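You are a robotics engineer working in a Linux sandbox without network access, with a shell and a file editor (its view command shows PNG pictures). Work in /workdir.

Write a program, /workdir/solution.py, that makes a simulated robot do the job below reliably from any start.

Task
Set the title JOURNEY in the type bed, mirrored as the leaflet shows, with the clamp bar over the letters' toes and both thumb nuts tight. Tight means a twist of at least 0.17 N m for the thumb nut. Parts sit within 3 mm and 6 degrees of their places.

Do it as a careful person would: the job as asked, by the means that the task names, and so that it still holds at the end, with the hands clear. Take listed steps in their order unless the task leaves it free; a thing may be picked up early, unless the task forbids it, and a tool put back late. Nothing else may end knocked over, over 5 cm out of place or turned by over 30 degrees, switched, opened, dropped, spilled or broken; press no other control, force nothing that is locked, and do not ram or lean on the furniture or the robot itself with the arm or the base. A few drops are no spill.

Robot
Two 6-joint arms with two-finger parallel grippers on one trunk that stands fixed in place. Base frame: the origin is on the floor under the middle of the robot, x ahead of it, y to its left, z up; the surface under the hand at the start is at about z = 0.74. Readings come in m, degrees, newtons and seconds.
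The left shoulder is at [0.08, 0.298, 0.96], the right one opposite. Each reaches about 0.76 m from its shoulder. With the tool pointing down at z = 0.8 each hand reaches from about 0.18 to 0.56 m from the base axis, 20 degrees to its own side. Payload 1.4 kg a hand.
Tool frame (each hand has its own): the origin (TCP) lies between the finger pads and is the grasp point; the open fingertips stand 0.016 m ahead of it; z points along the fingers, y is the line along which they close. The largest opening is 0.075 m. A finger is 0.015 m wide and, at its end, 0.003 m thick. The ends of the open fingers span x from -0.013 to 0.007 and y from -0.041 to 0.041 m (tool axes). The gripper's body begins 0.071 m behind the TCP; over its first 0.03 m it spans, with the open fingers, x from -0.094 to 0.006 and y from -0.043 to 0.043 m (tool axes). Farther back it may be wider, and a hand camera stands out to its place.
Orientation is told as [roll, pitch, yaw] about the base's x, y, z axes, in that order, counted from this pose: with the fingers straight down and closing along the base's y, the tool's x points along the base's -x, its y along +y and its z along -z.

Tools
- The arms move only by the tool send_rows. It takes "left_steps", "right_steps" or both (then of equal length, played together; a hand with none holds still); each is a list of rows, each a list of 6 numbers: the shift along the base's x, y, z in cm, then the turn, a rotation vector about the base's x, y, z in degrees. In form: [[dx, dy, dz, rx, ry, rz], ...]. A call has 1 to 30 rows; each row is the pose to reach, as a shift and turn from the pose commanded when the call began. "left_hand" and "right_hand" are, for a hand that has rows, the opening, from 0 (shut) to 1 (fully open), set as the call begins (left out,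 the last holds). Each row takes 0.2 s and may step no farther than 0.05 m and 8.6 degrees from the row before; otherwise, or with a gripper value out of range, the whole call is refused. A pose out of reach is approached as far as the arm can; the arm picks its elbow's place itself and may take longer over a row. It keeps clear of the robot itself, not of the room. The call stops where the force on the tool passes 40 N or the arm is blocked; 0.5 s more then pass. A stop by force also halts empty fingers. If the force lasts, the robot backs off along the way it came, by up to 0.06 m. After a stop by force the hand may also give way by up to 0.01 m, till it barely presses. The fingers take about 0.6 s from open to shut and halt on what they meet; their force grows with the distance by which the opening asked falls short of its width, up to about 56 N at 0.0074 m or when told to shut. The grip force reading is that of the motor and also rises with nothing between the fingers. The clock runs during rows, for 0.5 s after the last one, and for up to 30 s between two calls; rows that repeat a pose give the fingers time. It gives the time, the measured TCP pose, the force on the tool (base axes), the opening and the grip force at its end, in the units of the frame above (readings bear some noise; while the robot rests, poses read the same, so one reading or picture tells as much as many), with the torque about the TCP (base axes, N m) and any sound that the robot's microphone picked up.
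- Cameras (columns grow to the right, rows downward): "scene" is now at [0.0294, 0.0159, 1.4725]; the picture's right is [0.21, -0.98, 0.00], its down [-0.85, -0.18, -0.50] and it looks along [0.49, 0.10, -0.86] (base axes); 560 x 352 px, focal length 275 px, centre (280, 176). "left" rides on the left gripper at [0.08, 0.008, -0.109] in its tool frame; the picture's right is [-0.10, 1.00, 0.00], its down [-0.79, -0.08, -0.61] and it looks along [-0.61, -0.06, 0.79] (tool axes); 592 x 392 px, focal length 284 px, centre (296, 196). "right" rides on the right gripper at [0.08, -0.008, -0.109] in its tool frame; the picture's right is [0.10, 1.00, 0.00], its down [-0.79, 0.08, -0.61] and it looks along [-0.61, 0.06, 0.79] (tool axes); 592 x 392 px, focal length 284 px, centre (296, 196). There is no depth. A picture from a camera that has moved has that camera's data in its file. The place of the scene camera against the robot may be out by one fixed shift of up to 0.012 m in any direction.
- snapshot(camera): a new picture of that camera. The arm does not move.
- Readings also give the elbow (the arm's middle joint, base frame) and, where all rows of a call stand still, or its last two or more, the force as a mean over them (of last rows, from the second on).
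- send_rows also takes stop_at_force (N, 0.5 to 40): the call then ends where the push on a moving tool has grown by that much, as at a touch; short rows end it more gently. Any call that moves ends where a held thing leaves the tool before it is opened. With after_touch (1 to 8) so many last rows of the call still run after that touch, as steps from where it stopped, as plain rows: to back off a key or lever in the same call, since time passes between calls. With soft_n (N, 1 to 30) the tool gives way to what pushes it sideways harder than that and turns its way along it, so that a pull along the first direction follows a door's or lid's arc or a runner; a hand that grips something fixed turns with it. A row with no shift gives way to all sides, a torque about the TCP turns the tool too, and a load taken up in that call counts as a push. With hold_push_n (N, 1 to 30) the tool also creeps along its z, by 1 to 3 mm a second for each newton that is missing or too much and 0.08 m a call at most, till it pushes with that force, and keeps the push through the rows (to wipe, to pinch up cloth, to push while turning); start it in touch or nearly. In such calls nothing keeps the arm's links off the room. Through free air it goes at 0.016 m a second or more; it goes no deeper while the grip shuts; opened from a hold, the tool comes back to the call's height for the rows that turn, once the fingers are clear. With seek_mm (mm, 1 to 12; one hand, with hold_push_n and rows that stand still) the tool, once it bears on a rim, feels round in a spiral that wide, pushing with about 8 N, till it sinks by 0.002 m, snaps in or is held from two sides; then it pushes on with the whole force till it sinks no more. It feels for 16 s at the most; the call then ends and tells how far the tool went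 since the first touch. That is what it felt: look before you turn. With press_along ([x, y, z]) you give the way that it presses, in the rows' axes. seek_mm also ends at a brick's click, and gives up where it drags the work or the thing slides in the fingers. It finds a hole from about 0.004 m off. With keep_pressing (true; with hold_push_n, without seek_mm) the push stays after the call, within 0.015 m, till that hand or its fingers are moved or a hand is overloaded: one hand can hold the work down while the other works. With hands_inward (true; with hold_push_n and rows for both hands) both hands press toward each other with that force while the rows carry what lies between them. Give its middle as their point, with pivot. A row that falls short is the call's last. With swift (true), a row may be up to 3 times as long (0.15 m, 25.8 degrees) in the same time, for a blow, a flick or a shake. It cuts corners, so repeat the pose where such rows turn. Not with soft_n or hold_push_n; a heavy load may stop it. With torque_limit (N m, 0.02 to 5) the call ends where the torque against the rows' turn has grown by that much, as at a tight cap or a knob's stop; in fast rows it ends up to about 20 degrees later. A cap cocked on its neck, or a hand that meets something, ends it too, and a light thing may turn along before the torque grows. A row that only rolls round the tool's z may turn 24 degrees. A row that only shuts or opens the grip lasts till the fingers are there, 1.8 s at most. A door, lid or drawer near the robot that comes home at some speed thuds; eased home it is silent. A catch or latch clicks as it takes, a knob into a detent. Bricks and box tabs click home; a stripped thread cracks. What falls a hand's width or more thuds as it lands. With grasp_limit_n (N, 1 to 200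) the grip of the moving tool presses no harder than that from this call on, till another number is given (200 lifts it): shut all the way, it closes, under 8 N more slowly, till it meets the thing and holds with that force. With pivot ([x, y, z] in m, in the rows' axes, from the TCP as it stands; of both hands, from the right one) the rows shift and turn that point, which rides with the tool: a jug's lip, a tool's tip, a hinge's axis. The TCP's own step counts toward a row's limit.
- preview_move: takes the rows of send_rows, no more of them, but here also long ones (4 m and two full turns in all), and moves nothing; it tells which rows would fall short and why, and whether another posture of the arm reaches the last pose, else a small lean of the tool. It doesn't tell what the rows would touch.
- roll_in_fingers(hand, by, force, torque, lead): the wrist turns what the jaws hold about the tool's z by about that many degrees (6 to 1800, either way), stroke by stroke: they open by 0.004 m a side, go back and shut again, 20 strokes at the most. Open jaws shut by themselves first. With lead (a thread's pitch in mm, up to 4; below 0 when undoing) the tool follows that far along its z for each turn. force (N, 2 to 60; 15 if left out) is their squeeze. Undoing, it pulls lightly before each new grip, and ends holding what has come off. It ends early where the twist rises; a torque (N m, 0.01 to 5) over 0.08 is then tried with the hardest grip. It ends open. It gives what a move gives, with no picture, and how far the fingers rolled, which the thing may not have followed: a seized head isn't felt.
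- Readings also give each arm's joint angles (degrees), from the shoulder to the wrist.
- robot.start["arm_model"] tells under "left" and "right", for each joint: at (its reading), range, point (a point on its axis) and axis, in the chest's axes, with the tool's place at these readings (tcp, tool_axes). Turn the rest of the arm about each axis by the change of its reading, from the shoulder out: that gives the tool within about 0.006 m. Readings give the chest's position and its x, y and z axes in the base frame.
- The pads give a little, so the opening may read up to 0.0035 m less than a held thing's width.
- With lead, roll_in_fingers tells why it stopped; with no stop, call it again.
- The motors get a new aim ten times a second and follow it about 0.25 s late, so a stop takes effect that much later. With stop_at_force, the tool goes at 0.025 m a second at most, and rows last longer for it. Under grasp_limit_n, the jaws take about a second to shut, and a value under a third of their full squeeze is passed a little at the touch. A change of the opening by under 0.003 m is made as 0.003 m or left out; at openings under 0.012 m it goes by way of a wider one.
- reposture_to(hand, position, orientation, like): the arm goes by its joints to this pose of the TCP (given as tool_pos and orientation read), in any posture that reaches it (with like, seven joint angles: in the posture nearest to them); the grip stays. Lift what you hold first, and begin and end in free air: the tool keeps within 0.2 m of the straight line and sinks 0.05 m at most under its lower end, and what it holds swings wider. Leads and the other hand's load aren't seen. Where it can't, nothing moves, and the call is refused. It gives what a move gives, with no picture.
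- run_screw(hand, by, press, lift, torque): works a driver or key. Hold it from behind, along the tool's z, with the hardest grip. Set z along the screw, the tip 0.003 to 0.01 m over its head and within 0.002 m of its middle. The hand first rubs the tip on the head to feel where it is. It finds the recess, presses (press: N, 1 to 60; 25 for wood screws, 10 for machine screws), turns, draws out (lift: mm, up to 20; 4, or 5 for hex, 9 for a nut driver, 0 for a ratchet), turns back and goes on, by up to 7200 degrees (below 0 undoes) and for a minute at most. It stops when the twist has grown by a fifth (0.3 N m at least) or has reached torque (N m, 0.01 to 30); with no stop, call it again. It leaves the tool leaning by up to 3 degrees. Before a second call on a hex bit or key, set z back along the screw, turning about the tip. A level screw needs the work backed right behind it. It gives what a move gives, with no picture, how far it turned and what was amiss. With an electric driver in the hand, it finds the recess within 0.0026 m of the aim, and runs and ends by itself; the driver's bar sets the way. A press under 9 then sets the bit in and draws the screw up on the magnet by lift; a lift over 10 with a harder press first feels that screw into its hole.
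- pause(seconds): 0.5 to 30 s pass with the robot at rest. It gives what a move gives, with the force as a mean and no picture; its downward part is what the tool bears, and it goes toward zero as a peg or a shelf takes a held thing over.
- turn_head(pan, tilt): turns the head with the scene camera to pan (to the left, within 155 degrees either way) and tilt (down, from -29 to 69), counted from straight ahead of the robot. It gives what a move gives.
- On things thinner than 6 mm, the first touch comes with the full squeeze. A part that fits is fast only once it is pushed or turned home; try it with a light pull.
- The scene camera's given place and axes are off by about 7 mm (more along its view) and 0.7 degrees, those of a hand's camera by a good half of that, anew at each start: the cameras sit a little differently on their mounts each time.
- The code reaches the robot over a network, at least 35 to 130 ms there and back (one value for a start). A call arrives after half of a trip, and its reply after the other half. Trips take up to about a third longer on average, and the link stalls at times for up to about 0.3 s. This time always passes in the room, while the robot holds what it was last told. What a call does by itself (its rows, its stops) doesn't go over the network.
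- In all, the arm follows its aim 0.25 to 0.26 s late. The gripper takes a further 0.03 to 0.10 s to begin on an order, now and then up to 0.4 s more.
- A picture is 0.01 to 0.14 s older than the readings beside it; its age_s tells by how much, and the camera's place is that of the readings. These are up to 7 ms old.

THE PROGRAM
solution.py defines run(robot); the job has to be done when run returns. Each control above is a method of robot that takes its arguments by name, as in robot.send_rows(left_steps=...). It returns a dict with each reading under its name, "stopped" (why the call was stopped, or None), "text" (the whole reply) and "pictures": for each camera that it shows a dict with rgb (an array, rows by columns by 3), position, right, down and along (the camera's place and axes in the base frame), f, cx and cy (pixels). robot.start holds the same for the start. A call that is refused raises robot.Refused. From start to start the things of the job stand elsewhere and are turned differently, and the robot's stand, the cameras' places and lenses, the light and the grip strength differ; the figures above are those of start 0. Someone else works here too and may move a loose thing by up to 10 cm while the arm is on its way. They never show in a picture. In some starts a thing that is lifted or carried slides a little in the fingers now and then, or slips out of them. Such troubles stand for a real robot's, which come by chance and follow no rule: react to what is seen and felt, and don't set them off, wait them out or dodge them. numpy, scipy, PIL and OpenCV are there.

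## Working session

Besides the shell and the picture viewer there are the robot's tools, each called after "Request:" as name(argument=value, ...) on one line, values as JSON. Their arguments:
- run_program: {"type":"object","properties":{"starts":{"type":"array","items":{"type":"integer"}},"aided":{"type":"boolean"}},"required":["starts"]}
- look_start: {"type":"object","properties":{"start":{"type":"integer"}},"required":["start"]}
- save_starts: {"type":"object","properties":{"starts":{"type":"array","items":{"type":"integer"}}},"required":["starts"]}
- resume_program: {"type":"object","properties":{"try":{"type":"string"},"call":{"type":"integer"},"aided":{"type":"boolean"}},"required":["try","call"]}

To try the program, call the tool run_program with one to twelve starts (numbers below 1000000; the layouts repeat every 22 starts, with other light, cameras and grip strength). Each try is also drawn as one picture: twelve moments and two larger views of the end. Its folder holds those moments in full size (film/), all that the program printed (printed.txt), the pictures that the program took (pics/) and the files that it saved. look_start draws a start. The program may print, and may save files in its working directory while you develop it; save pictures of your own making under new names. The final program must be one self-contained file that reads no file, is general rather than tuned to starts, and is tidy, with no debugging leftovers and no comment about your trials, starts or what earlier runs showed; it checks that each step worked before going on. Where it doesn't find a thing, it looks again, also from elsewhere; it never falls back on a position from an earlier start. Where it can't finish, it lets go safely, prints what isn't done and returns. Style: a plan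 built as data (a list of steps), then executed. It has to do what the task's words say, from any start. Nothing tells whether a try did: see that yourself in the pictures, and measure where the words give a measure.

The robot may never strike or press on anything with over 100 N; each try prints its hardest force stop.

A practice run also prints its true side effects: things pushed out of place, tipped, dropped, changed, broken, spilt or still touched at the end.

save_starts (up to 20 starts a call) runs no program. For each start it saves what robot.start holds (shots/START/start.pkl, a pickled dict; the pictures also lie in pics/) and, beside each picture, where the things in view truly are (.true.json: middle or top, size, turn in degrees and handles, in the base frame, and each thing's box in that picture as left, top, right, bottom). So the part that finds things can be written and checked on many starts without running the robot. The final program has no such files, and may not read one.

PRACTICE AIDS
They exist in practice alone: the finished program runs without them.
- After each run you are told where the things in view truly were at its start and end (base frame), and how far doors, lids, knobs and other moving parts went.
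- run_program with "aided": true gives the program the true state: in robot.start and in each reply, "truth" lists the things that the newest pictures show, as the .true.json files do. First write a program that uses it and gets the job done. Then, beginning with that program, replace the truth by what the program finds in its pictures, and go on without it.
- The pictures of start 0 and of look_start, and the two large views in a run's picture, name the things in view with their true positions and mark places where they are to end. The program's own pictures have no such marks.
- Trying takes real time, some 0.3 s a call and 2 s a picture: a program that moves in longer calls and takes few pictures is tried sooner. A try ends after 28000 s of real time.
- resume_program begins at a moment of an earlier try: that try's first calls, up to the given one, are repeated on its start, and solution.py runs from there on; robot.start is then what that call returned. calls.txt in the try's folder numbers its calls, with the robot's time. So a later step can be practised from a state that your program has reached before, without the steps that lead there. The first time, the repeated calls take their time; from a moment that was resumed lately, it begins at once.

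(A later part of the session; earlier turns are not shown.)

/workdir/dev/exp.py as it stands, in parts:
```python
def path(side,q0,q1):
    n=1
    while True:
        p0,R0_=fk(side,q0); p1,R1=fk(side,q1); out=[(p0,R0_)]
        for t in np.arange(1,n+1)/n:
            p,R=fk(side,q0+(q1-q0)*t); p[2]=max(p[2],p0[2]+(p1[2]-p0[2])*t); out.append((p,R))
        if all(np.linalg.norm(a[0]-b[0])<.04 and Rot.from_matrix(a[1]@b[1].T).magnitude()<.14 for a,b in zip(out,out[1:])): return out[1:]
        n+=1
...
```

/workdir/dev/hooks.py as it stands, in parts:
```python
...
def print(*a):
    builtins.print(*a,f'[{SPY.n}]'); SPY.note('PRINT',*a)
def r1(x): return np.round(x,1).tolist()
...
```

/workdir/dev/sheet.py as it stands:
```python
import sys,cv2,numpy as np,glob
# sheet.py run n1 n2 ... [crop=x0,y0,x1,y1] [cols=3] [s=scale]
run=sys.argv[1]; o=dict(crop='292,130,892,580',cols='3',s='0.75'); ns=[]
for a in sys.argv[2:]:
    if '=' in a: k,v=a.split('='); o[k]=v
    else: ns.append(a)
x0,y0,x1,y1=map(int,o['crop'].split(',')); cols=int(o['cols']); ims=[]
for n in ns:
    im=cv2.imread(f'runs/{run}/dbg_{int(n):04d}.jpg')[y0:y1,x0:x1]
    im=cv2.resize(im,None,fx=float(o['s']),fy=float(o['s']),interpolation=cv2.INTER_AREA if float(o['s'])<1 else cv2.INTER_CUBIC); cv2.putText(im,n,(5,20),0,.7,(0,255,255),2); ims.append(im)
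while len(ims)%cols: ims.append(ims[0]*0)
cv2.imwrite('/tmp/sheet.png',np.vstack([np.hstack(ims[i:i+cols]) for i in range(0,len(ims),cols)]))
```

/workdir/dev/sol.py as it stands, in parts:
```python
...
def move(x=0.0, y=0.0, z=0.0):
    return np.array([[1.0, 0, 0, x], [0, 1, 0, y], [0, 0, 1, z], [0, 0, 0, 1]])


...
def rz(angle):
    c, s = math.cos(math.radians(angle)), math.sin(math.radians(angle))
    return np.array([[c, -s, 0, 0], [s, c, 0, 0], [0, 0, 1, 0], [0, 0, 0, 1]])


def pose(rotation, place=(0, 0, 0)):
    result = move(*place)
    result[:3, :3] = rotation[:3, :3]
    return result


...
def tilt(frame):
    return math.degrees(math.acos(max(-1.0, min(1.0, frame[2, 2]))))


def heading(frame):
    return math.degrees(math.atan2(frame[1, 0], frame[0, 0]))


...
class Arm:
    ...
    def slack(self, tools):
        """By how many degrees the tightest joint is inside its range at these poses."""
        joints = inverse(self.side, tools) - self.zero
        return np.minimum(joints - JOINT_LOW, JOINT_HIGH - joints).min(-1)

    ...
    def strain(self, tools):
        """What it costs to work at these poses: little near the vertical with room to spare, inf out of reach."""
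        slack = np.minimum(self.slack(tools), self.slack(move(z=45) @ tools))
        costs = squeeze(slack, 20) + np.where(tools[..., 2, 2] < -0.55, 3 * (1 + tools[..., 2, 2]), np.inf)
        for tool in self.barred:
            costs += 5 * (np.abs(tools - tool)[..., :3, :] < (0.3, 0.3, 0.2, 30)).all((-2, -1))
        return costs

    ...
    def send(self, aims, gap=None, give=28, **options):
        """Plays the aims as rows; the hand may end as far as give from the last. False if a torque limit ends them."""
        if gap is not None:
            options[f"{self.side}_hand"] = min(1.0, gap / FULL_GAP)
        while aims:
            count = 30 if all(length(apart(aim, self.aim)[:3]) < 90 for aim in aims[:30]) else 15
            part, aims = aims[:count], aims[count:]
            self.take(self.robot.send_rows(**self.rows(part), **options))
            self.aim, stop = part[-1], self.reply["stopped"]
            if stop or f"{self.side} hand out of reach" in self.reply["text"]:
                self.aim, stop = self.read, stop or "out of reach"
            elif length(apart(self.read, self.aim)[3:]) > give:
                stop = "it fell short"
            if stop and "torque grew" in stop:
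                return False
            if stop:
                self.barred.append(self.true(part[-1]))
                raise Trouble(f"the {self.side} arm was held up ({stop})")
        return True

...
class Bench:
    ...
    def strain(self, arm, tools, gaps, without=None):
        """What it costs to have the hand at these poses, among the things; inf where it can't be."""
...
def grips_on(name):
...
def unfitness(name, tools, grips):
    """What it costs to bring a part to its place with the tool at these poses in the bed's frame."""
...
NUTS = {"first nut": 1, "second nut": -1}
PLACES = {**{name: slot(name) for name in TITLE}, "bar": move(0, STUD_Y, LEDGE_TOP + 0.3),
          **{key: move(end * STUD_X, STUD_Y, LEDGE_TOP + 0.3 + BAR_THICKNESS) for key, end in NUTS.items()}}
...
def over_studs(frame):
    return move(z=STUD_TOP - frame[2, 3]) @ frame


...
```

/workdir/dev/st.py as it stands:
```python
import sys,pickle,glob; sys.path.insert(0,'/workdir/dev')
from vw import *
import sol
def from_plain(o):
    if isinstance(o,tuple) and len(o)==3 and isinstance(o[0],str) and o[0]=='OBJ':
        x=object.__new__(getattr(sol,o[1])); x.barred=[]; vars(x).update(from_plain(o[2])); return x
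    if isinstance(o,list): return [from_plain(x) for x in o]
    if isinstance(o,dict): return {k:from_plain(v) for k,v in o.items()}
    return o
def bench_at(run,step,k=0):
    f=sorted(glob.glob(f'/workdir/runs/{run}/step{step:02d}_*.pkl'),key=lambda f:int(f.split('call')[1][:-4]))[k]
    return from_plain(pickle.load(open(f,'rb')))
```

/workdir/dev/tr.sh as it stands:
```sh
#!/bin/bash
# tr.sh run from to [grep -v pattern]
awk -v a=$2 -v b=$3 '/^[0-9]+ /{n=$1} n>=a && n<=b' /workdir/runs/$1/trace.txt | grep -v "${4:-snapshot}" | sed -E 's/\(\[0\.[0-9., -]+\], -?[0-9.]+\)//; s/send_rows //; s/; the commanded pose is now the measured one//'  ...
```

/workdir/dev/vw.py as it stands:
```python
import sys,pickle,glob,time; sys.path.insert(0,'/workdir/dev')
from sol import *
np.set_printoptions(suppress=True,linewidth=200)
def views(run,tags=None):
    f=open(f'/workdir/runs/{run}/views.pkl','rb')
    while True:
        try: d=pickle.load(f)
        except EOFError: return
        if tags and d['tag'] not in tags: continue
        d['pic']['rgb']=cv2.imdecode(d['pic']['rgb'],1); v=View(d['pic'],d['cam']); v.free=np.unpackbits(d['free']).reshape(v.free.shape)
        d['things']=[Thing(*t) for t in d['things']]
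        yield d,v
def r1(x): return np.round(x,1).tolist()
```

Request:
run_program(starts=[67,71,72,73,74,75], aided=true)

```text
start 67: the program ran to its end; ended at 1518 s after 829 calls; force stops 0; side effects: none; picture: runs/028_start67/film.png
truly, at the start (base frame, m): type bed middle [0.429, -0.084, 0.758], turned 170.0 degrees; wood letter middle [0.489, 0.146, 0.76], turned -93.0 degrees; wood letter middle [0.434, 0.13, 0.76], turned -75.0 degrees; wood letter middle [0.56, 0.177, 0.76], turned -9.0 degrees; wood letter middle [0.589, 0.042, 0.757], turned -139.0 degrees; wood letter middle [0.242, 0.117, 0.752], turned -36.0 degrees; wood letter middle [0.544, 0.099, 0.76], turned -135.0 degrees; wood letter middle [0.477, 0.068, 0.76], turned 59.0 degrees; clamp bar middle [0.486, -0.496, 0.763], turned -175.0 degrees; thumb nut middle [0.494, -0.244, 0.752], turned -5.0 degrees; thumb nut middle [0.537, -0.429, 0.757], turned -115.0 degrees; clamp board middle [0.474, -0.386, 0.744], turned -89.0 degrees; spare letter middle [0.49, 0.206, 0.76], turned -88.0 degrees; spare letter middle [0.425, 0.087, 0.76], turned -97.0 degrees; letter board middle [0.492, 0.146, 0.744], turned -91.0 degrees
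truly, at the end (base frame, m): type bed middle [0.359, -0.115, 0.758], turned 169.0 degrees; wood letter middle [0.294, -0.114, 0.764], turned 169.0 degrees; wood letter middle [0.313, -0.117, 0.764], turned 169.0 degrees; wood letter middle [0.334, -0.122, 0.764], turned 169.0 degrees; wood letter middle [0.354, -0.126, 0.764], turned 169.0 degrees; wood letter middle [0.375, -0.13, 0.764], turned 169.0 degrees; wood letter middle [0.395, -0.134, 0.764], turned 169.0 degrees; wood letter middle [0.415, -0.138, 0.764], turned 169.0 degrees; clamp bar middle [0.361, -0.1, 0.772], turned -11.0 degrees; thumb nut middle [0.461, -0.121, 0.774], turned -173.0 degrees; thumb nut middle [0.262, -0.082, 0.774], turned 66.0 degrees; clamp board middle [0.474, -0.386, 0.744], turned -89.0 degrees
Trying to set the U: the U doesn't go down into the bed. [223]
Trying to put on the second nut: the right arm was held up (it fell short). [656]
Done. [829]
end; wall 1785 cpu 109

start 71: the program ran to its end; ended at 1347 s after 718 calls; force stops 0; side effects: none; picture: runs/028_start71/film.png
truly, at the start (base frame, m): type bed middle [0.477, -0.013, 0.758], turned 103.0 degrees; wood letter middle [0.479, 0.227, 0.76], turned -86.0 degrees; wood letter middle [0.402, 0.27, 0.76], turned -86.0 degrees; wood letter middle [0.606, 0.358, 0.75], turned -114.0 degrees; wood letter middle [0.561, 0.18, 0.76], turned -88.0 degrees; wood letter middle [0.387, 0.331, 0.756], turned 37.0 degrees; wood letter middle [0.611, 0.193, 0.756], turned 119.0 degrees; wood letter middle [0.48, 0.159, 0.76], turned -174.0 degrees; clamp bar middle [0.496, -0.192, 0.763], turned 14.0 degrees; thumb nut middle [0.446, -0.383, 0.757], turned -93.0 degrees; thumb nut middle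 [0.41, -0.299, 0.757], turned -152.0 degrees; clamp board middle [0.457, -0.285, 0.744], turned -89.0 degrees; spare letter middle [0.497, 0.3, 0.76], turned -87.0 degrees; spare letter middle [0.433, 0.18, 0.76], turned -96.0 degrees; letter board middle [0.5, 0.24, 0.744], turned -90.0 degrees
truly, at the end (base frame, m): type bed middle [0.344, -0.043, 0.758], turned 103.0 degrees; wood letter middle [0.319, 0.017, 0.764], turned 103.0 degrees; wood letter middle [0.323, -0.002, 0.764], turned 103.0 degrees; wood letter middle [0.328, -0.023, 0.764], turned 103.0 degrees; wood letter middle [0.333, -0.042, 0.764], turned 103.0 degrees; wood letter middle [0.337, -0.063, 0.764], turned 103.0 degrees; wood letter middle [0.342, -0.084, 0.764], turned 103.0 degrees; wood letter middle [0.346, -0.104, 0.764], turned 103.0 degrees; clamp bar middle [0.358, -0.04, 0.772], turned -78.0 degrees; thumb nut middle [0.336, 0.059, 0.774], turned -175.0 degrees; thumb nut middle [0.38, -0.138, 0.774], turned -137.0 degrees; clamp board middle [0.457, -0.285, 0.744], turned -89.0 degrees; spare letter middle [0.497, 0.3, 0.76], turned -87.0 degrees
Trying to set the U: the left arm was held up (stopped in row 4 (left hand): the held thing left the tool; the commanded pose is now the measured one). [170]
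Done. [718]
end; wall 1574 cpu 92

start 72: the program ran to its end; ended at 1484 s after 810 calls; force stops 0; side effects: none; picture: runs/028_start72/film.png
truly, at the start (base frame, m): type bed middle [0.396, 0.027, 0.758], turned -85.0 degrees; wood letter middle [0.29, 0.292, 0.752], turned -145.0 degrees; wood letter middle [0.4, 0.411, 0.751], turned -38.0 degrees; wood letter middle [0.617, 0.178, 0.75], turned 153.0 degrees; wood letter middle [0.536, 0.409, 0.75], turned -90.0 degrees; wood letter middle [0.427, 0.347, 0.76], turned 168.0 degrees; wood letter middle [0.44, 0.18, 0.756], turned 32.0 degrees; wood letter middle [0.542, 0.245, 0.76], turned 171.0 degrees; clamp bar middle [0.508, -0.24, 0.763], turned -92.0 degrees; thumb nut middle [0.433, -0.216, 0.757], turned -45.0 degrees; thumb nut middle [0.432, -0.353, 0.757], turned 151.0 degrees; clamp board middle [0.475, -0.239, 0.744], turned -92.0 degrees; spare letter middle [0.497, 0.35, 0.76], turned -87.0 degrees; letter board middle [0.5, 0.29, 0.744], turned -90.0 degrees; spare letter middle [0.433, 0.23, 0.76], turned -96.0 degrees; title leaflet middle [0.703, -0.077, 0.873], turned -93.0 degrees
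truly, at the end (base frame, m): type bed middle [0.329, 0.005, 0.758], turned -85.0 degrees; wood letter middle [0.346, -0.057, 0.764], turned -85.0 degrees; wood letter middle [0.344, -0.038, 0.764], turned -85.0 degrees; wood letter middle [0.342, -0.017, 0.764], turned -85.0 degrees; wood letter middle [0.341, 0.003, 0.764], turned -85.0 degrees; wood letter middle [0.339, 0.024, 0.764], turned -85.0 degrees; wood letter middle [0.337, 0.045, 0.764], turned -85.0 degrees; wood letter middle [0.335, 0.066, 0.764], turned -85.0 degrees; clamp bar middle [0.314, 0.005, 0.772], turned -85.0 degrees; thumb nut middle [0.324, -0.096, 0.774], turned 24.0 degrees; thumb nut middle [0.306, 0.105, 0.774], turned 106.0 degrees; spare letter middle [0.497, 0.349, 0.76], turned -87.0 degrees; spare letter middle [0.427, 0.227, 0.76], turned -96.0 degrees; letter board middle [0.5, 0.29, 0.744], turned -90.0 degrees; den door knob middle [0.248, -0.941, 0.935], turned to -0.0 degrees (shut 0.0, open 50.0); clamp board middle [0.475, -0.239, 0.744], turned -92.0 degrees
truly, parts that move: den door knob turns from 0 (shut) to 50 (open) degrees: -0 at the start, -0 to -0 on the way, -0 at the end
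Trying to lay the clamp bar: the right arm was held up (stopped in row 12 (right hand): the held thing left the tool; the commanded pose is now the measured one). [484]
Done. [810]
end; wall 1703 cpu 113

start 73: the program ran to its end; ended at 1268 s after 645 calls; force stops 18, the hardest at 53 N; side effects: type r on the floor; picture: runs/028_start73/film.png
truly, at the start (base frame, m): type bed middle [0.54, 0.009, 0.758], turned 172.0 degrees; wood letter middle [0.547, 0.19, 0.76], turned -92.0 degrees; wood letter middle [0.461, 0.236, 0.76], turned -166.0 degrees; wood letter middle [0.641, 0.261, 0.76], turned 85.0 degrees; wood letter middle [0.54, 0.08, 0.75], turned 86.0 degrees; wood letter middle [0.399, 0.169, 0.752], turned 136.0 degrees; wood letter middle [0.642, 0.129, 0.76], turned -140.0 degrees; wood letter middle [0.641, 0.193, 0.76], turned 122.0 degrees; clamp bar middle [0.558, -0.235, 0.763], turned -74.0 degrees; thumb nut middle [0.442, -0.305, 0.749], turned -99.0 degrees; thumb nut middle [0.461, -0.395, 0.749], turned 3.0 degrees; clamp board middle [0.521, -0.298, 0.744], turned -77.0 degrees; spare letter middle [0.483, 0.13, 0.76], turned -96.0 degrees; spare letter middle [0.547, 0.25, 0.76], turned -87.0 degrees
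truly, at the end (base frame, m): type bed middle [0.386, -0.1, 0.758], turned 171.0 degrees; wood letter middle [0.322, -0.101, 0.764], turned 171.0 degrees; wood letter middle [0.341, -0.104, 0.764], turned 171.0 degrees; wood letter middle [0.363, -0.108, 0.764], turned 171.0 degrees; wood letter middle [0.399, 0.169, 0.752], turned 136.0 degrees; wood letter middle [0.642, 0.129, 0.76], turned -140.0 degrees; wood letter middle [0.641, 0.193, 0.76], turned 122.0 degrees; clamp bar middle [0.558, -0.235, 0.763], turned -74.0 degrees; spare letter middle [0.483, 0.13, 0.76], turned -96.0 degrees; clamp board middle [0.521, -0.298, 0.744], turned -77.0 degrees; letter board middle [0.55, 0.19, 0.744], turned -90.0 degrees; spare letter middle [0.547, 0.25, 0.76], turned -87.0 degrees
Withdrawing: the left arm was held up (stopped in row 2 (left hand): the force on the tool passed its limit at 49 N (the readings are from after the stop); the commanded pose is now the measured one). [484]
Trying to set the R: the R is not to be seen. [517]
Withdrawing: the left arm was held up (stopped in row 4 (left hand): the force on the tool passed its limit at 42 N (the readings are from after the stop); the commanded pose is now the measured one). [523]
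Withdrawing: the left arm was held up (stopped in row 4 (left hand): the force on the tool passed its limit at 44 N (the readings are from after the stop); the commanded pose is now the measured one). [529]
Withdrawing: the left arm was held up (stopped in row 2 (left hand): the force on the tool passed its limit at 48 N (the readings are from after the stop); the commanded pose is now the measured one). [536]
Trying to set the R: the R is not to be seen. [569]
Withdrawing: the left arm was held up (stopped in row 2 (left hand): the force on the tool passed its limit at 45 N (the readings are from after the stop); the commanded pose is now the measured one). [576]
Withdrawing: the left arm was held up (stopped in row 4 (left hand): the force on the tool passed its limit at 47 N (the readings are from after the stop); the commanded pose is now the measured one). [582]
Withdrawing: the left arm was held up (stopped in row 4 (left hand): the force on the tool passed its limit at 46 N (the readings are from after the stop); the commanded pose is now the measured one). [588]
Trying to set the R: the R is not to be seen. [621]
Withdrawing: the left arm was held up (stopped in row 4 (left hand): the force on the tool passed its limit at 42 N (the readings are from after the stop); the commanded pose is now the measured one). [627]
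Withdrawing: the left arm was held up (stopped in row 4 (left hand): the force on the tool passed its limit at 42 N (the readings are from after the stop); the commanded pose is now the measured one). [633]
Withdrawing: the left arm was held up (stopped in row 5 (left hand): the force on the tool passed its limit at 50 N (the readings are from after the stop); the commanded pose is now the measured one). [639]
Not done: set the R; set the Y; set the E; set the N; check the row; lay the clamp bar; check the row under the bar; put on the first nut; tighten the first nut; put on the second nut; tighten the second nut; check the whole; take the hands away [645]
end; wall 1135 cpu 86

start 74: the program ran to its end; ended at 1039 s after 631 calls; force stops 0; side effects: none; picture: runs/028_start74/film.png
truly, at the start (base frame, m): type bed middle [0.475, -0.008, 0.758], turned 22.0 degrees; wood letter middle [0.306, 0.254, 0.752], turned 127.0 degrees; wood letter middle [0.394, 0.343, 0.756], turned 42.0 degrees; wood letter middle [0.549, 0.32, 0.76], turned 2.0 degrees; wood letter middle [0.596, 0.276, 0.76], turned -7.0 degrees; wood letter middle [0.497, 0.245, 0.76], turned -119.0 degrees; wood letter middle [0.571, 0.221, 0.76], turned 163.0 degrees; wood letter middle [0.503, 0.18, 0.76], turned 94.0 degrees; clamp bar middle [0.534, -0.262, 0.761], turned -78.0 degrees; thumb nut middle [0.412, -0.413, 0.757], turned 76.0 degrees; thumb nut middle [0.464, -0.364, 0.757], turned -132.0 degrees; clamp board middle [0.458, -0.293, 0.744], turned -88.0 degrees; spare letter middle [0.497, 0.3, 0.76], turned -87.0 degrees; spare letter middle [0.433, 0.18, 0.76], turned -96.0 degrees; letter board middle [0.5, 0.24, 0.744], turned -90.0 degrees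; title leaflet middle [0.728, -0.127, 0.873], turned -93.0 degrees
truly, at the end (base frame, m): type bed middle [0.435, -0.034, 0.758], turned 34.0 degrees; wood letter middle [0.482, 0.011, 0.764], turned 34.0 degrees; wood letter middle [0.466, 0.001, 0.764], turned 34.0 degrees; wood letter middle [0.448, -0.012, 0.764], turned 34.0 degrees; wood letter middle [0.432, -0.023, 0.764], turned 34.0 degrees; wood letter middle [0.413, -0.035, 0.764], turned 33.0 degrees; wood letter middle [0.396, -0.046, 0.764], turned 34.0 degrees; wood letter middle [0.379, -0.057, 0.764], turned 34.0 degrees; clamp bar middle [0.444, -0.046, 0.772], turned -146.0 degrees; thumb nut middle [0.412, -0.413, 0.757], turned 76.0 degrees; spare letter middle [0.433, 0.18, 0.76], turned -96.0 degrees; clamp board middle [0.458, -0.293, 0.744], turned -88.0 degrees; letter board middle [0.5, 0.24, 0.744], turned -90.0 degrees; title leaflet middle [0.728, -0.127, 0.873], turned -93.0 degrees; spare letter middle [0.497, 0.3, 0.76], turned -87.0 degrees
Trying to set the N: the N doesn't go down into the bed. [404]
Trying to lay the clamp bar: the bar doesn't sit in the fingers as it should. [468]
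Trying to lay the clamp bar: the bar doesn't sit in the fingers as it should. [501]
Trying to put on the first nut: the right hand can't get at the nut. [547]
Trying to put on the first nut: the right hand can't get at the nut. [558]
Trying to put on the first nut: the right hand can't get at the nut. [570]
Trying to put on the first nut: the right hand can't get at the nut. [583]
Trying to put on the first nut: the right hand can't get at the nut. [596]
Trying to put on the first nut: the right hand can't get at the nut. [608]
Trying to put on the first nut: the right hand can't get at the nut. [618]
Not done: put on the first nut; tighten the first nut; put on the second nut; tighten the second nut; check the whole; take the hands away [631]
end; wall 1116 cpu 76

start 75: the program ran to its end; ended at 746 s after 390 calls; force stops 0; side effects: none; picture: runs/028_start75/film.png
truly, at the start (base frame, m): type bed middle [0.478, -0.069, 0.758], turned 142.0 degrees; wood letter middle [0.485, 0.231, 0.76], turned -145.0 degrees; wood letter middle [0.502, 0.314, 0.751], turned 72.0 degrees; wood letter middle [0.572, 0.308, 0.75], turned 105.0 degrees; wood letter middle [0.663, 0.21, 0.756], turned -112.0 degrees; wood letter middle [0.374, 0.207, 0.752], turned 105.0 degrees; wood letter middle [0.543, 0.151, 0.76], turned 10.0 degrees; wood letter middle [0.609, 0.085, 0.757], turned -178.0 degrees; clamp bar middle [0.552, -0.354, 0.763], turned -96.0 degrees; thumb nut middle [0.443, -0.279, 0.752], turned 87.0 degrees; thumb nut middle [0.472, -0.452, 0.757], turned -179.0 degrees; spare letter middle [0.547, 0.25, 0.76], turned -87.0 degrees; clamp board middle [0.519, -0.35, 0.744], turned -96.0 degrees; spare letter middle [0.483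, 0.13, 0.76], turned -96.0 degrees; letter board middle [0.55, 0.19, 0.744], turned -90.0 degrees
truly, at the end (base frame, m): type bed middle [0.378, -0.072, 0.758], turned 141.0 degrees; wood letter middle [0.321, -0.042, 0.764], turned 141.0 degrees; wood letter middle [0.336, -0.053, 0.764], turned 141.0 degrees; wood letter middle [0.353, -0.067, 0.764], turned 141.0 degrees; wood letter middle [0.37, -0.08, 0.764], turned 142.0 degrees; wood letter middle [0.374, 0.207, 0.752], turned 105.0 degrees; wood letter middle [0.543, 0.151, 0.76], turned 10.0 degrees; wood letter middle [0.609, 0.085, 0.757], turned -178.0 degrees; spare letter middle [0.483, 0.13, 0.76], turned -96.0 degrees; letter board middle [0.55, 0.19, 0.744], turned -90.0 degrees; spare letter middle [0.547, 0.25, 0.76], turned -87.0 degrees
Trying to set the Y: the left hand can't get at the letter 18 wide. [327]
Trying to set the Y: the left hand can't get at the letter 18 wide. [338]
Trying to set the Y: the left hand can't get at the letter 18 wide. [347]
Trying to set the Y: the left hand can't get at the letter 18 wide. [356]
Trying to set the Y: the left hand can't get at the letter 18 wide. [365]
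Trying to set the Y: the left hand can't get at the letter 18 wide. [374]
Trying to set the Y: the left hand can't get at the letter 18 wide. [383]
Not done: set the Y; set the E; set the N; check the row; lay the clamp bar; check the row under the bar; put on the first nut; tighten the first nut; put on the second nut; tighten the second nut; check the whole; take the hands away [390]
end; wall 776 cpu 130
```

```bash
cd /workdir; head -8 runs/028_start73/printed.txt | cut -c1-200; n=$(grep -n "STEP 7" runs/028_start73/trace.txt | head -1 | cut -d: -f1); sed -n "$n,+62p" runs/028_start73/trace.txt | grep -v "snapshot\|reach miss" | sed -E 's/send_rows //; s/\(the readings.*//' | cut -c1-200
```

```text
Trying to set the R: the left arm was held up (it fell short). [297]
Withdrawing: the left arm was held up (it fell short). [304]
Withdrawing: the left arm was held up (it fell short). [311]
Withdrawing: the left arm was held up (it fell short). [318]
Trying to set the R: the R is not to be seen. [358]
Withdrawing: the left arm was held up (stopped in row 2 (left hand): the force on the tool passed its limit at 45 N (the readings are from after the stop); the commanded pose is now the measured one).
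Withdrawing: the left arm was held up (stopped in row 4 (left hand): the force on the tool passed its limit at 46 N (the readings are from after the stop); the commanded pose is now the measured one).
Withdrawing: the left arm was held up (stopped in row 5 (left hand): the force on the tool passed its limit at 47 N (the readings are from after the stop); the commanded pose is now the measured one).
   # STEP 7 set the R
   # plan letter 16 wide [538.6, 92.5, 749.8] w 32.0 tilt 30 grip [-11.9, -3.0, 1.2] [0.9, 0.0, 0.5] drop [298.0, 162.2, 752.7]
254 18r[19.96, 22.99, -1.4, -15.25, -15.77, -80.45] left_hand=0.573 [0.54, 0.1141, 0.8197] [0.5, 0.3, 0.0] 0.0431 
255 2r[0.0, -0.0, -1.44, 0.0, 0.0, 0.0] [0.5392, 0.115, 0.8054] [2.2, -0.4, 0.1] 0.0431 
   # look A:0.90@[482, 140, 760]/0 E:0.90@[641, 142, 761]/0 18:0.63@[540, 92, 751]/90
   # plan letter 18 wide [539.9, 91.7, 751.0] w 32.0 tilt 30 grip [-14.5, -3.0, -0.3] [0.9, -0.0, 0.5] drop [305.0, 156.5, 749.0]
257 15r[-3.99, 0.17, 3.26, -0.69, 47.69, 75.76] left_hand=0.573 [0.4994, 0.1138, 0.8361] [3.6, -1.0, -0.1] 0.0431 
258 15r[4.29, 0.14, -1.55, -0.95, 47.71, 75.78] left_hand=0.573 [0.5431, 0.1163, 0.82] [-0.1, 0.4, -0.3] 0.0431 
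259 2r[-0.0, 0.0, -1.12, 0.0, -0.0, -0.0] [0.5436, 0.1159, 0.8129] [-0.9, -0.2, 0.5] 0.0431 
   # look N:0.97@[395, 177, 750]/1 E:0.94@[642, 142, 758]/1 A:0.94@[481, 140, 760]/1 18:0.87@[539, 91, 751]/90
261 6r[-0.2, -1.19, -2.41, 0.25, 0.61, 1.01] [0.5416, 0.1064, 0.7877] [-0.8, 1.0, 0.8] 0.0431 
262 2r[0.0, -0.17, 0.08, 0.25, -0.4, -0.03] [0.5411, 0.1042, 0.7848] [1.2, 0.1, -0.5] 0.0431 
263 2r[0.04, -0.01, 0.28, -0.04, -0.17, -0.11] [0.5402, 0.1042, 0.7846] [0.0, 0.5, 1.4] 0.0431 
264 2r[0.1, -0.01, 0.29, -0.04, -0.34, -0.07] [0.5413, 0.1037, 0.7883] [-1.3, -0.2, 0.9] 0.0431 
265 5r[0.02, -1.07, -1.85, 0.02, 0.15, -0.1] [0.5429, 0.0944, 0.7757] [0.7, -0.4, -0.2] 0.0431 
266 3r[-0.14, -0.14, -0.59, 0.02, 0.57, 0.14] [0.5416, 0.0935, 0.769] [-1.6, 0.8, 0.6] 0.0431 
267 3r[0.0, 0.0, 0.0, 0.0, 0.0, 0.0] grasp_limit_n=25 left_hand=0.0 [0.5419, 0.0928, 0.7689] [0.0, 0.9, 0.4] 0.0311 
268 4r[0.0, 0.0, 3.6, 0.0, 0.0, 0.0] [0.5391, 0.0937, 0.7988] [1.6, 0.6, 0.2] 0.0311 
   # load letter 18 wide 0.82 change [-0.2, -5.9, 0.4, 1.6, 0.2, -1.0] gap 31.1 z 781.5 [0.538, 0.081, 0.78]
270 15r[-16.9, -1.1, 4.9, 17.69, -13.53, -78.41] [0.3725, 0.0807, 0.849] [-1.2, 0.1, -0.3] 0.0311 
271 15r[-6.77, 6.54, -3.63, 15.66, 19.04, -96.3] [0.3051, 0.1449, 0.8168] [-2.2, 1.8, 1.6] 0.0311 
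272 2r[-0.0, 0.05, -0.23, 0.64, 0.75, -2.11] [0.3043, 0.1458, 0.8141] [1.0, -1.1, -1.4] 0.0311 
273 4r[-0.0, 0.0, -3.8, 0.0, 0.0, 0.0] [0.3051, 0.1461, 0.776] [0.6, 0.0, -0.5] 0.0311 
274 5r[-0.08, -0.02, -2.08, 0.56, 0.12, -0.44] [0.3022, 0.1461, 0.7594] [0.5, 0.3, 2.1] 0.0311 
275 2r[0.15, -0.01, -0.29, -0.37, -0.28, 0.22] [0.303, 0.147, 0.7597] [-0.7, -0.1, 3.5] 0.0311 
276 2r[0.09, -0.07, -0.31, -0.44, -0.4, 0.08] [0.3032, 0.1472, 0.7595] [-1.1, -1.0, 4.4] 0.0311 
277 2r[0.08, -0.09, -0.3, -0.58, -0.46, 0.04] [0.3033, 0.1473, 0.7593] [-1.9, -2.7, 4.6] 0.0311 
278 2r[0.07, -0.1, -0.29, -0.65, -0.29, 0.22] [0.3037, 0.1472, 0.7588] [0.7, -2.2, 6.4] 0.0311 
279 3r[0.0, 0.0, 0.0, 0.0, 0.0, 0.0] left_hand=0.561 [0.3058, 0.1451, 0.7543] [-1.1, -1.6, 5.1] 0.042 
280 5r[-0.25, -2.42, 4.89, 1.26, 0.87, -0.43] [0.3047, 0.1214, 0.7897] [-0.6, 1.3, -0.6] 0.042 
   # plan letter 18 wide [308.0, 168.0, 749.0] w 26.0 tilt 40 grip [-12.2, 0.0, 24.4] [0.8, -0.0, -0.6] drop [312.1, 167.8, 742.2]
281 17r[0.38, 8.3, 2.59, -75.44, -0.7, -1.86] left_hand=0.493 [0.308, 0.2022, 0.8163] [0.5, -0.5, -0.8] 0.037 
282 3r[0.0, -0.0, -1.84, 0.0, 0.0, -0.0] [0.3106, 0.2012, 0.8] [0.0, -0.8, -0.2] 0.037 
   # look 18:0.68@[307, 168, 749]/90
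284 5r[-0.37, -1.46, -1.87, -0.52, 0.4, -0.01] [0.3063, 0.1896, 0.7806] [0.3, 0.3, 0.3] 0.037 
285 2r[0.04, -0.21, 0.05, 0.19, -0.09, -0.1] [0.3061, 0.1876, 0.7802] [0.1, 0.1, -0.3] 0.037 
286 5r[0.02, -1.55, -1.55, 0.23, -0.02, 0.17] [0.3068, 0.1709, 0.7654] [0.2, 0.4, 0.4] 0.037 
287 2r[-0.03, 0.09, -0.05, 0.09, -0.06, 0.17] [0.3062, 0.1713, 0.7642] [0.7, 0.1, 0.2] 0.037 
288 3r[0.0, 0.0, 0.0, 0.0, 0.0, 0.0] grasp_limit_n=25 left_hand=0.0 [0.3059, 0.1716, 0.7642] [-0.4, -0.8, 0.6] 0.0252 
289 4r[0.0, 0.0, 3.6, 0.0, 0.0, 0.0] [0.3034, 0.1711, 0.7992] [1.2, 0.3, -2.1] 0.0252 
   # load letter 18 wide 0.82 change [0.0, 0.6, -0.0, 4.0, -0.2, -7.2] gap 25.2 z 786.9 [0.308, 0.163, 0.784]
291 15r[-1.24, 0.35, 3.71, 16.28, 59.37, 61.09] [0.2925, 0.1743, 0.8381] [-2.0, 0.2, 0.7] 0.0252 
292 11r[2.71, -1.08, -1.82, 21.17, 36.07, 41.73] [0.3186, 0.1625, 0.8202] [0.2, -0.6, 0.3] 0.0252 
293 4r[-0.0, 0.0, -3.8, -0.0, -0.0, -0.0] [0.3204, 0.1624, 0.7828] [-0.6, -0.3, 0.6] 0.0252 
294 5r[-0.05, 0.1, -2.13, 0.22, 0.27, 0.21] [0.3203, 0.1631, 0.7696] [-0.3, -0.2, 3.5] 0.0252 
295 3r[-0.04, 0.03, -0.81, 0.25, -0.55, -0.58] [0.3202, 0.1624, 0.769] [1.2, 1.5, 5.9] 0.0252 
296 3r[-0.03, 0.1, -0.75, 0.66, -0.84, -0.73] [0.3207, 0.1626, 0.768] [1.7, 2.2, 8.0] 0.0252 
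297 3r[-0.08, 0.08, -0.65, 0.7, -0.66, -0.75] [0.3206, 0.1624, 0.7673] [3.2, 2.5, 10.5] 0.0252 
   # PRINT Trying to set the R: the left arm was held up (it fell short).
298 pause seconds=0.5 [0.2194, -0.5291, 0.9512] [0.1, -0.1, -0.8] 0.0188 
299 2r[0.24, -0.4, 2.96, -2.57, 2.27, 2.41] [0.3221, 0.1621, 0.7702] [2.8, 1.8, 4.5] 0.0252 
300 5r[0.16, -0.02, 5.17, -0.38, 0.04, 0.48] [0.3227, 0.1633, 0.8166] [-2.5, -0.7, -0.2] 0.0252 
301 6r[-0.1, 0.33, 1.75, -8.75, 9.06, -0.01] [0.3196, 0.1652, 0.8367] [-0.9, -0.5, 0.3] 0.0252 
```

```bash
cd /workdir && W=175 dev/tr.sh 028_start73 302 326 'snapshot\|reach miss'; W=200 dev/tr.sh 028_start73 358 372 'snapshot\|reach miss'; python3 dev/sheet.py 028_start73 256 260 269 283 290 crop=380,150,800,520 s=0.9 cols=5
```

```text
302 5r[-0.0, 0.0, -5.82, 0.0, 0.0, 0.0] [0.3185, 0.1663, 0.7808] [-0.9, -1.8, 0.4] 0.0252 
303 5r[0.26, -0.09, -2.21, -0.11, 0.17, 0.06] [0.3217, 0.166, 0.7797] [-2.5, 0.3, 9.6] 0.0252 
304 5r[-0.06, -0.06, -2.1, 0.71, -2.02, -0.21] [0.3225, 0.164, 0.7783] [-1.1, 3.2, 17.4] 0.0252 
   # PRINT Withdrawing: the left arm was held up (it fell short).
305 pause seconds=0.5 [0.2194, -0.5291, 0.9512] [-0.3, -0.4, 0.3] 0.0188 
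306 3r[-0.06, 0.01, 4.31, -1.46, 3.57, 0.84] [0.322, 0.1651, 0.7822] [1.1, 0.3, -1.2] 0.0252 
307 6r[-0.05, 0.11, 6.3, -0.04, 0.54, 0.33] [0.3228, 0.1645, 0.8393] [-0.5, 0.0, -0.5] 0.0252 
308 5r[-0.09, 0.05, -0.48, 0.9, -2.24, -0.27] [0.3211, 0.1654, 0.8361] [3.3, 0.6, -1.2] 0.0252 
309 5r[-0.0, 0.0, -5.82, 0.0, 0.0, -0.0] [0.3208, 0.1663, 0.7793] [0.3, -0.6, -1.0] 0.0252 
310 5r[0.03, -0.07, -2.05, 0.25, -0.0, -0.13] [0.3222, 0.1655, 0.7782] [-2.8, 0.9, 9.3] 0.0252 
311 5r[-0.11, 0.01, -1.94, 0.26, -1.16, -0.24] [0.3232, 0.1653, 0.7775] [-2.6, 3.5, 17.2] 0.0252 
   # PRINT Withdrawing: the left arm was held up (it fell short).
312 pause seconds=0.5 [0.2194, -0.5291, 0.9512] [0.7, -0.1, 0.3] 0.0188 
313 3r[0.3, 0.04, 3.91, -1.36, 2.42, 0.78] [0.3225, 0.1659, 0.781] [-1.3, -0.1, 0.4] 0.0252 
314 6r[-0.07, 0.06, 6.21, -0.27, -0.0, 0.03] [0.323, 0.1669, 0.8384] [-0.2, -0.7, -1.0] 0.0252 
315 5r[-0.14, -0.02, -0.3, 1.11, -1.24, 0.15] [0.321, 0.1674, 0.8366] [0.0, 0.5, -0.9] 0.0252 
316 5r[-0.0, 0.0, -5.82, 0.0, 0.0, 0.0] [0.3217, 0.1669, 0.7794] [-0.3, 0.2, 0.4] 0.0252 
317 5r[-0.07, -0.12, -2.06, 0.27, 0.34, 0.17] [0.3226, 0.1658, 0.7777] [-2.5, 3.5, 10.9] 0.0252 
318 5r[-0.16, -0.01, -1.89, 0.08, -0.89, -0.21] [0.3235, 0.1653, 0.7771] [-2.6, 2.3, 16.9] 0.0252 
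   # PRINT Withdrawing: the left arm was held up (it fell short).
319 pause seconds=0.5 [0.2194, -0.5291, 0.9512] [0.1, 0.1, -0.1] 0.0188 
320 1r[-0.06, 0.09, 0.12, -0.31, -0.26, -0.0] [0.2189, -0.5287, 0.9513] [0.2, -1.0, -0.2] 0.0188 
   # STEP 3 have the bed in order
321 25r[-9.89, 36.56, 21.11, 38.08, -30.91, 1.99] [0.2198, 0.5309, 0.9493] [0.5, 1.7, -0.3] 0.0252 
322 15r[17.19, 25.53, -7.98, -0.47, 1.6, 84.65] [0.3922, -0.2746, 0.8714] [-0.4, -0.8, 0.6] 0.0188 
323 9r[-4.83, 18.8, -4.79, -0.69, 0.58, 45.58] [0.3436, -0.0879, 0.8242] [-0.2, 0.4, -0.1] 0.0188 
   # bed True 0.82 [387.0, -93.7, 739.2] 171.97 0.17  
   # part J [-0.8, 1.1, -0.1, 0.8, -0.4, 0.1] 0.91
   # part O [-0.8, -0.1, -0.0, 0.6, 0.0, 1.5] 0.92
   # part U [0.5, -1.8, 0.2, -0.9, 1.6, 2.9] 0.92
   # STEP 7 set the R
325 15r[0.19, -33.62, 8.54, 0.98, -1.08, -84.66] [0.3459, -0.423, 0.9049] [1.7, -0.9, -0.2] 0.0188 
326 9r[-12.49, -10.79, 4.11, 0.12, -0.68, -45.58] [0.2222, -0.5288, 0.9473] [1.1, -0.9, 0.0] 0.0188 
   # look Y:1.03@[638, 207, 758]/1 S:0.95@[544, 262, 761]/0
   # PRINT Trying to set the R: the R is not to be seen.
359 pause seconds=0.5 [0.2215, -0.5293, 0.9477] [0.2, -0.3, 0.6] 0.0188 
360 1r[-0.24, 0.0, -0.05, 0.19, -0.04, -0.36] [0.6376, 0.2514, 0.8503] [5.1, 0.5, -0.5] 0.075 
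361 2r[-0.13, 0.03, -0.15, 0.1, 0.1, -0.04] [0.6357, 0.2508, 0.8472] [1.3, 0.0, 0.4] 0.075 
362 25r[-32.6, -7.82, -0.78, -27.07, 9.13, -0.86] [0.3128, 0.173, 0.842] [0.8, 0.1, -0.2] 0.075 
363 5r[-0.0, -0.0, -5.83, -0.0, -0.0, -0.0] [0.3106, 0.174, 0.7846] [-0.7, -1.2, 2.2] 0.075 
364 5r[0.1, -0.08, -1.99, -0.42, -0.1, 0.06] [0.3127, 0.1753, 0.7873] [-9.3, 8.7, 28.9] 0.0742 
365 5r[-0.11, -0.21, -2.26, 3.56, 0.44, -0.86] [0.3118, 0.1752, 0.792] [-0.6, 1.2, 1.3] 0.075 stops so far: 1, the hardest at 45 N | stopped in row 2 (left hand): the force on the tool passed its limi
   # PRINT Withdrawing: the left arm was held up (stopped in row 2 (left hand): the force on the tool passed its limit at 45 N (the readings are from after the stop)).
366 pause seconds=0.5 [0.2216, -0.5294, 0.9477] [-0.5, 0.3, 0.4] 0.0188 stops so far: 1, the hardest at 45 N
367 1r[0.15, 0.09, -0.13, 0.54, -0.5, 0.01] [0.3132, 0.1763, 0.7894] [0.2, 0.5, 2.6] 0.075 stops so far: 1, the hardest at 45 N
368 5r[-0.01, 0.02, 5.93, 0.23, -0.12, 0.05] [0.3129, 0.1766, 0.8465] [-0.2, 0.9, 0.0] 0.075 stops so far: 1, the hardest at 45 N
369 5r[-0.19, -0.31, -0.74, 3.97, 0.8, -0.05] [0.312, 0.175, 0.8377] [0.2, -0.3, -0.3] 0.075 stops so far: 1, the hardest at 45 N
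370 5r[-0.0, -0.0, -5.83, -0.0, -0.0, -0.0] [0.3114, 0.174, 0.7808] [0.2, 0.2, 1.0] 0.075 stops so far: 1, the hardest at 45 N
371 4r[-0.02, -0.08, -1.6, -1.06, -0.09, -0.05] [0.3122, 0.1763, 0.7888] [-1.3, 0.9, 1.4] 0.075 stops so far: 2, the hardest at 46 N | stopped in row 4 (left hand): the force on the tool passed its li
   # PRINT Withdrawing: the left arm was held up (stopped in row 4 (left hand): the force on the tool passed its limit at 46 N (the readings are from after the stop)).
372 pause seconds=0.5 [0.2216, -0.5294, 0.9478] [0.1, 0.5, 0.4] 0.0188 stops so far: 2, the hardest at 46 N
```

View /tmp/sheet.png

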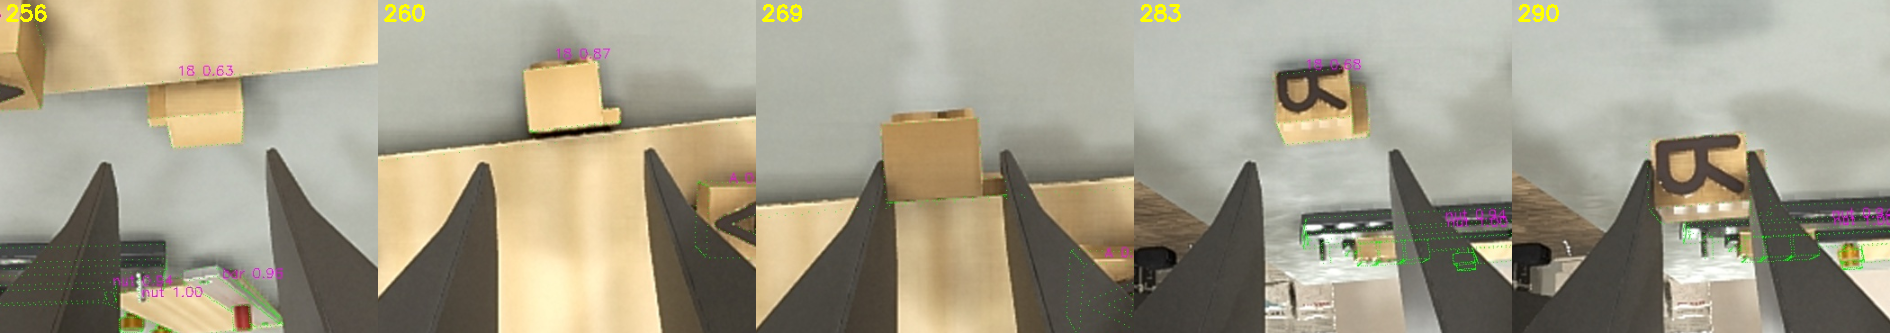

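```bash
cd /workdir && W=230 dev/tr.sh 028_start74 530 556 '^[0-9]\|reach miss'; W=230 dev/tr.sh 028_start75 318 336 '^[0-9]\|reach miss'; cat > /tmp/g1.py <<'E'
import sys; sys.path.insert(0,'/workdir/dev')
from st import *
b=bench_at('028_start74',14,1); arm=b.arms['right']
print(r1(b.bed.pose[:3,3]),heading(b.bed.pose),[(t.name,r1(t.middle),round(t.score,2)) for t in b.loose])
for key in NUTS:
    g=grips_on('nut'); goals=np.array([over_studs(PLACES[key])@rz(t) for t in range(0,360,15)]); T=b.bed.pose@goals[:,None]@g.tool
    ok=np.isfinite(unfitness('nut',goals[:,None]@g.tool,g)); T=T[ok]
    print(key,r1(T[0][:3,3]),'slack',arm.slack(T).max(),arm.slack(move(z=45)@T).max(),'strain',arm.strain(T).min(), b.strain(arm,T,36).min(), 'left',b.strain(b.arms['left'],T,36).min())
b=bench_at('028_start75',8,1); arm=b.arms['left']
print([(t.name,r1(t.middle),round(t.score,2),round(tilt(t.pose))) for t in b.loose])
E
python3 /tmp/g1.py; grep -n "# bed" runs/028_start74/trace.txt | head -8 | cut -c1-120; python3 dev/sheet.py 028_start75 $(grep -B1 "# look" runs/028_start75/trace.txt | grep -o "^[0-9]*" | tail -4) crop=0,0,1184,784 s=0.6 cols=2
```

```text
   # load bar 0.9 change [0.1, 0.3, -0.2, 0.1, -0.1, -0.2] gap 15.4 z 807.1 [0.443, -0.043, 0.807]
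   # bed True 0.82 [426.1, -29.9, 740.3] 34.29 0.06  ('load in bed', [-0.1, -0.1, 0.2, 0.5, -12.7, 52.3])
   # load bar 0.9 change [0.0, -0.1, 0.0, 0.0, 0.0, 0.0] gap 15.4 z 800.0 [0.442, -0.044, 0.8]
   # bed True 0.82 [426.5, -31.0, 740.0] 34.13 0.11  ('load in bed', [-0.1, -0.2, 0.4, -0.4, -12.8, 45.5])
   # held [-0.0, 0.1, 0.1, -0.4, -14.8, 26.1] lag [-0.2, -0.5, -0.1, 2.1, -0.7, 2.7]
   # held [0.5, 0.1, 0.1, -0.3, -14.4, 17.5] lag [-0.4, -0.3, 0.0, -0.0, -0.2, -1.4]
   # bed True 0.68 [425.6, -30.3, 740.1] 34.2 0.05  
   # part bar [0.5, -0.1, 0.0, 0.1, -1.0, 0.3] 0.74
   # STEP 13 check the row under the bar
   # bed True 0.64 [425.7, -29.7, 740.3] 34.1 0.04  
   # part J [1.5, 1.3, 0.6, 0.5, -0.0, 0.8] 0.81
   # part O [1.7, -0.5, 1.1, 0.5, -0.0, 0.4] 0.77
   # part U [0.8, 0.2, 1.3, -0.2, -0.7, 1.0] 0.83
   # part R [2.2, -0.7, 0.6, -0.1, 0.1, -1.2] 0.81
   # part Y [1.4, 0.4, 0.5, -0.9, 0.2, 0.7] 0.78
   # part E [2.1, 2.1, -0.3, -1.9, 0.3, 0.2] 0.77
   # part N [-0.5, -0.5, 0.4, 0.1, -1.8, 4.2] 0.81
   # part bar [0.4, -0.1, 0.0, 0.1, -0.9, 0.0] 0.76
   # bed True 0.8 [427.1, -31.2, 740.4] 33.95 0.55  
   # part N [-0.7, -0.4, -0.1, -1.2, -1.3, -2.1] 0.89
   # STEP 14 put on the first nut
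   # PRINT Trying to put on the first nut: the right hand can't get at the nut.
   # STEP 3 have the bed in order
   # bed True 0.64 [425.3, -29.5, 739.9] 34.12 0.06  
   # part J [1.4, 1.6, 0.6, 0.7, 0.1, 0.7] 0.77
   # part O [2.0, -0.1, -0.2, 0.4, -0.3, 1.0] 0.77
   # part U [1.5, 1.5, 0.4, -0.1, -0.7, 1.2] 0.83
   # part R [2.1, 1.8, 1.8, -0.0, -0.0, -0.7] 0.82
   # part Y [1.8, -0.3, -0.4, -1.2, 0.6, -0.0] 0.79
   # part E [2.0, 0.6, -0.1, -1.9, 0.8, -0.5] 0.75
   # part N [2.3, -1.5, -0.8, -1.0, 0.5, -1.6] 0.88
   # part bar [0.8, -0.1, 0.1, 0.2, -0.8, -0.1] 0.75
   # STEP 11 check the row
   # bed True 0.63 [425.4, -29.6, 739.9] 34.16 0.07  
   # part J [1.2, 0.8, 0.7, 0.7, 0.3, 0.3] 0.8
   # part O [2.0, -0.3, 0.7, 0.4, -0.2, 0.7] 0.73
   # part U [1.1, 1.6, 0.8, -0.2, -0.9, 1.3] 0.84
   # part R [2.7, 0.7, 1.2, -0.1, 0.1, -1.3] 0.83
   # part Y [1.5, 0.5, 0.5, -0.8, 0.3, 0.8] 0.8
   # part E [1.9, 1.7, -0.3, -1.9, 0.4, -0.2] 0.73
   # part N [2.5, -1.2, -0.8, -1.1, 0.4, -1.4] 0.88
   # part bar [0.5, -0.1, 0.0, 0.1, -0.9, 0.1] 0.76
   # STEP 13 check the row under the bar
   # held [-0.2, 0.4, -0.3, 4.0, 12.3, 15.2] lag [0.5, -0.3, 0.2, 3.7, 4.7, 1.2]
   # held [-0.5, 0.5, -0.1, 3.0, 16.7, 19.1] lag [0.3, -0.1, 0.1, -0.8, 0.2, -2.7]
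   # caught True
   # held [-1.2, 1.3, 0.2, 5.6, 17.1, 15.6] lag [0.3, 1.0, -0.2, -7.9, -0.9, -3.3]
   # bed True 0.78 [382.1, -73.7, 740.6] 142.02 0.25  
   # part R [0.1, -1.2, 1.2, 0.4, 0.6, 2.7] 0.89
   # STEP 8 set the Y
   # plan Y [605.8, 90.5, 754.0] w 26.0 tilt 45 grip [11.2, -0.0, 28.3] [-0.6, 0.0, -0.8] drop None
   # look Y:0.56@[609, 94, 756]/25
   # PRINT Trying to set the Y: the left hand can't get at the letter 18 wide.
   # STEP 3 have the bed in order
   # bed True 0.69 [382.0, -70.1, 741.3] 142.14 0.27  
   # part J [-2.2, -0.4, -0.4, 0.2, 0.7, 0.8] 0.81
   # part O [-1.5, -0.8, -0.3, -0.3, 1.2, 2.0] 0.8
   # part U [-1.6, 0.3, 0.4, -0.7, 1.6, 2.9] 0.83
   # part R [-2.4, 0.3, 0.9, -2.4, -0.3, -1.1] 0.92
   # STEP 8 set the Y
[425.4, -29.6, 739.8] 34.15252230148552 [('nut', [405.6, -412.7, 758.1], np.float64(1.06)), ('nut', [456.5, -361.7, 756.4], np.float64(0.89)), ('S', [483.8, 308.8, 761.2], np.float64(0.93)), ('A', [421.7, 187.5, 760.1], np.float64(0.88))]
first nut [517.3, 15.4, 802.8] slack -14.284541237392773 -14.93816481784896 strain inf inf left inf
second nut [349.6, -98.3, 802.8] slack 45.80910233633132 36.90037742691095 strain 2.0928979352907717e-06 2.0928979352907717e-06 left 0.058983680306428275
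[('nut', [476.1, -452.8, 758.9], np.float64(0.87), 0), ('bar', [557.8, -352.3, 763.0], np.float64(1.03), 0), ('nut', [447.5, -280.5, 752.8], np.float64(0.83), 90), ('letter 18 wide', [588.7, -277.9, 757.9], np.float64(0.67), 180), ('letter 18 wide', [585.7, -317.5, 758.9], np.float64(0.63), 180), ('E', [538.7, 155.1, 756.8], np.float64(0.93), 0), ('S', [541.7, 257.4, 758.9], np.float64(0.93), 0), ('A', [478.8, 133.0, 757.3], np.float64(1.01), 1), ('N', [371.5, 209.1, 747.9], np.float64(0.92), 0), ('Y', [609.0, 94.3, 756.0], np.float64(0.56), 25)]
78:   # bed True 0.65 [468.7, -2.5, 738.6] 22.21 0.16 ([0.475, -0.008, 0.758], 22.0) 
97:   # bed True 0.76 [460.2, -9.9, 740.2] 25.29 0.03 ([0.468, -0.013, 0.758], 25.0) 
100:   # bed True 0.66 [458.2, -8.1, 741.6] 25.42 0.11 ([0.468, -0.013, 0.758], 25.0) 
118:   # bed True 0.75 [439.7, -20.1, 740.6] 28.95 0.07 ([0.447, -0.024, 0.758], 28.0) 
121:   # bed True 0.68 [437.4, -18.4, 741.2] 28.73 0.06 ([0.447, -0.024, 0.758], 28.0) 
139:   # bed True 0.77 [432.2, -26.2, 740.7] 31.88 0.06 ([0.44, -0.029, 0.758], 31.0) 
143:   # bed True 0.66 [433.9, -23.0, 738.0] 31.41 0.13 ([0.44, -0.029, 0.758], 31.0) 
161:   # bed True 0.76 [427.8, -30.3, 741.3] 34.37 0.03 ([0.435, -0.034, 0.758], 34.0) 
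```

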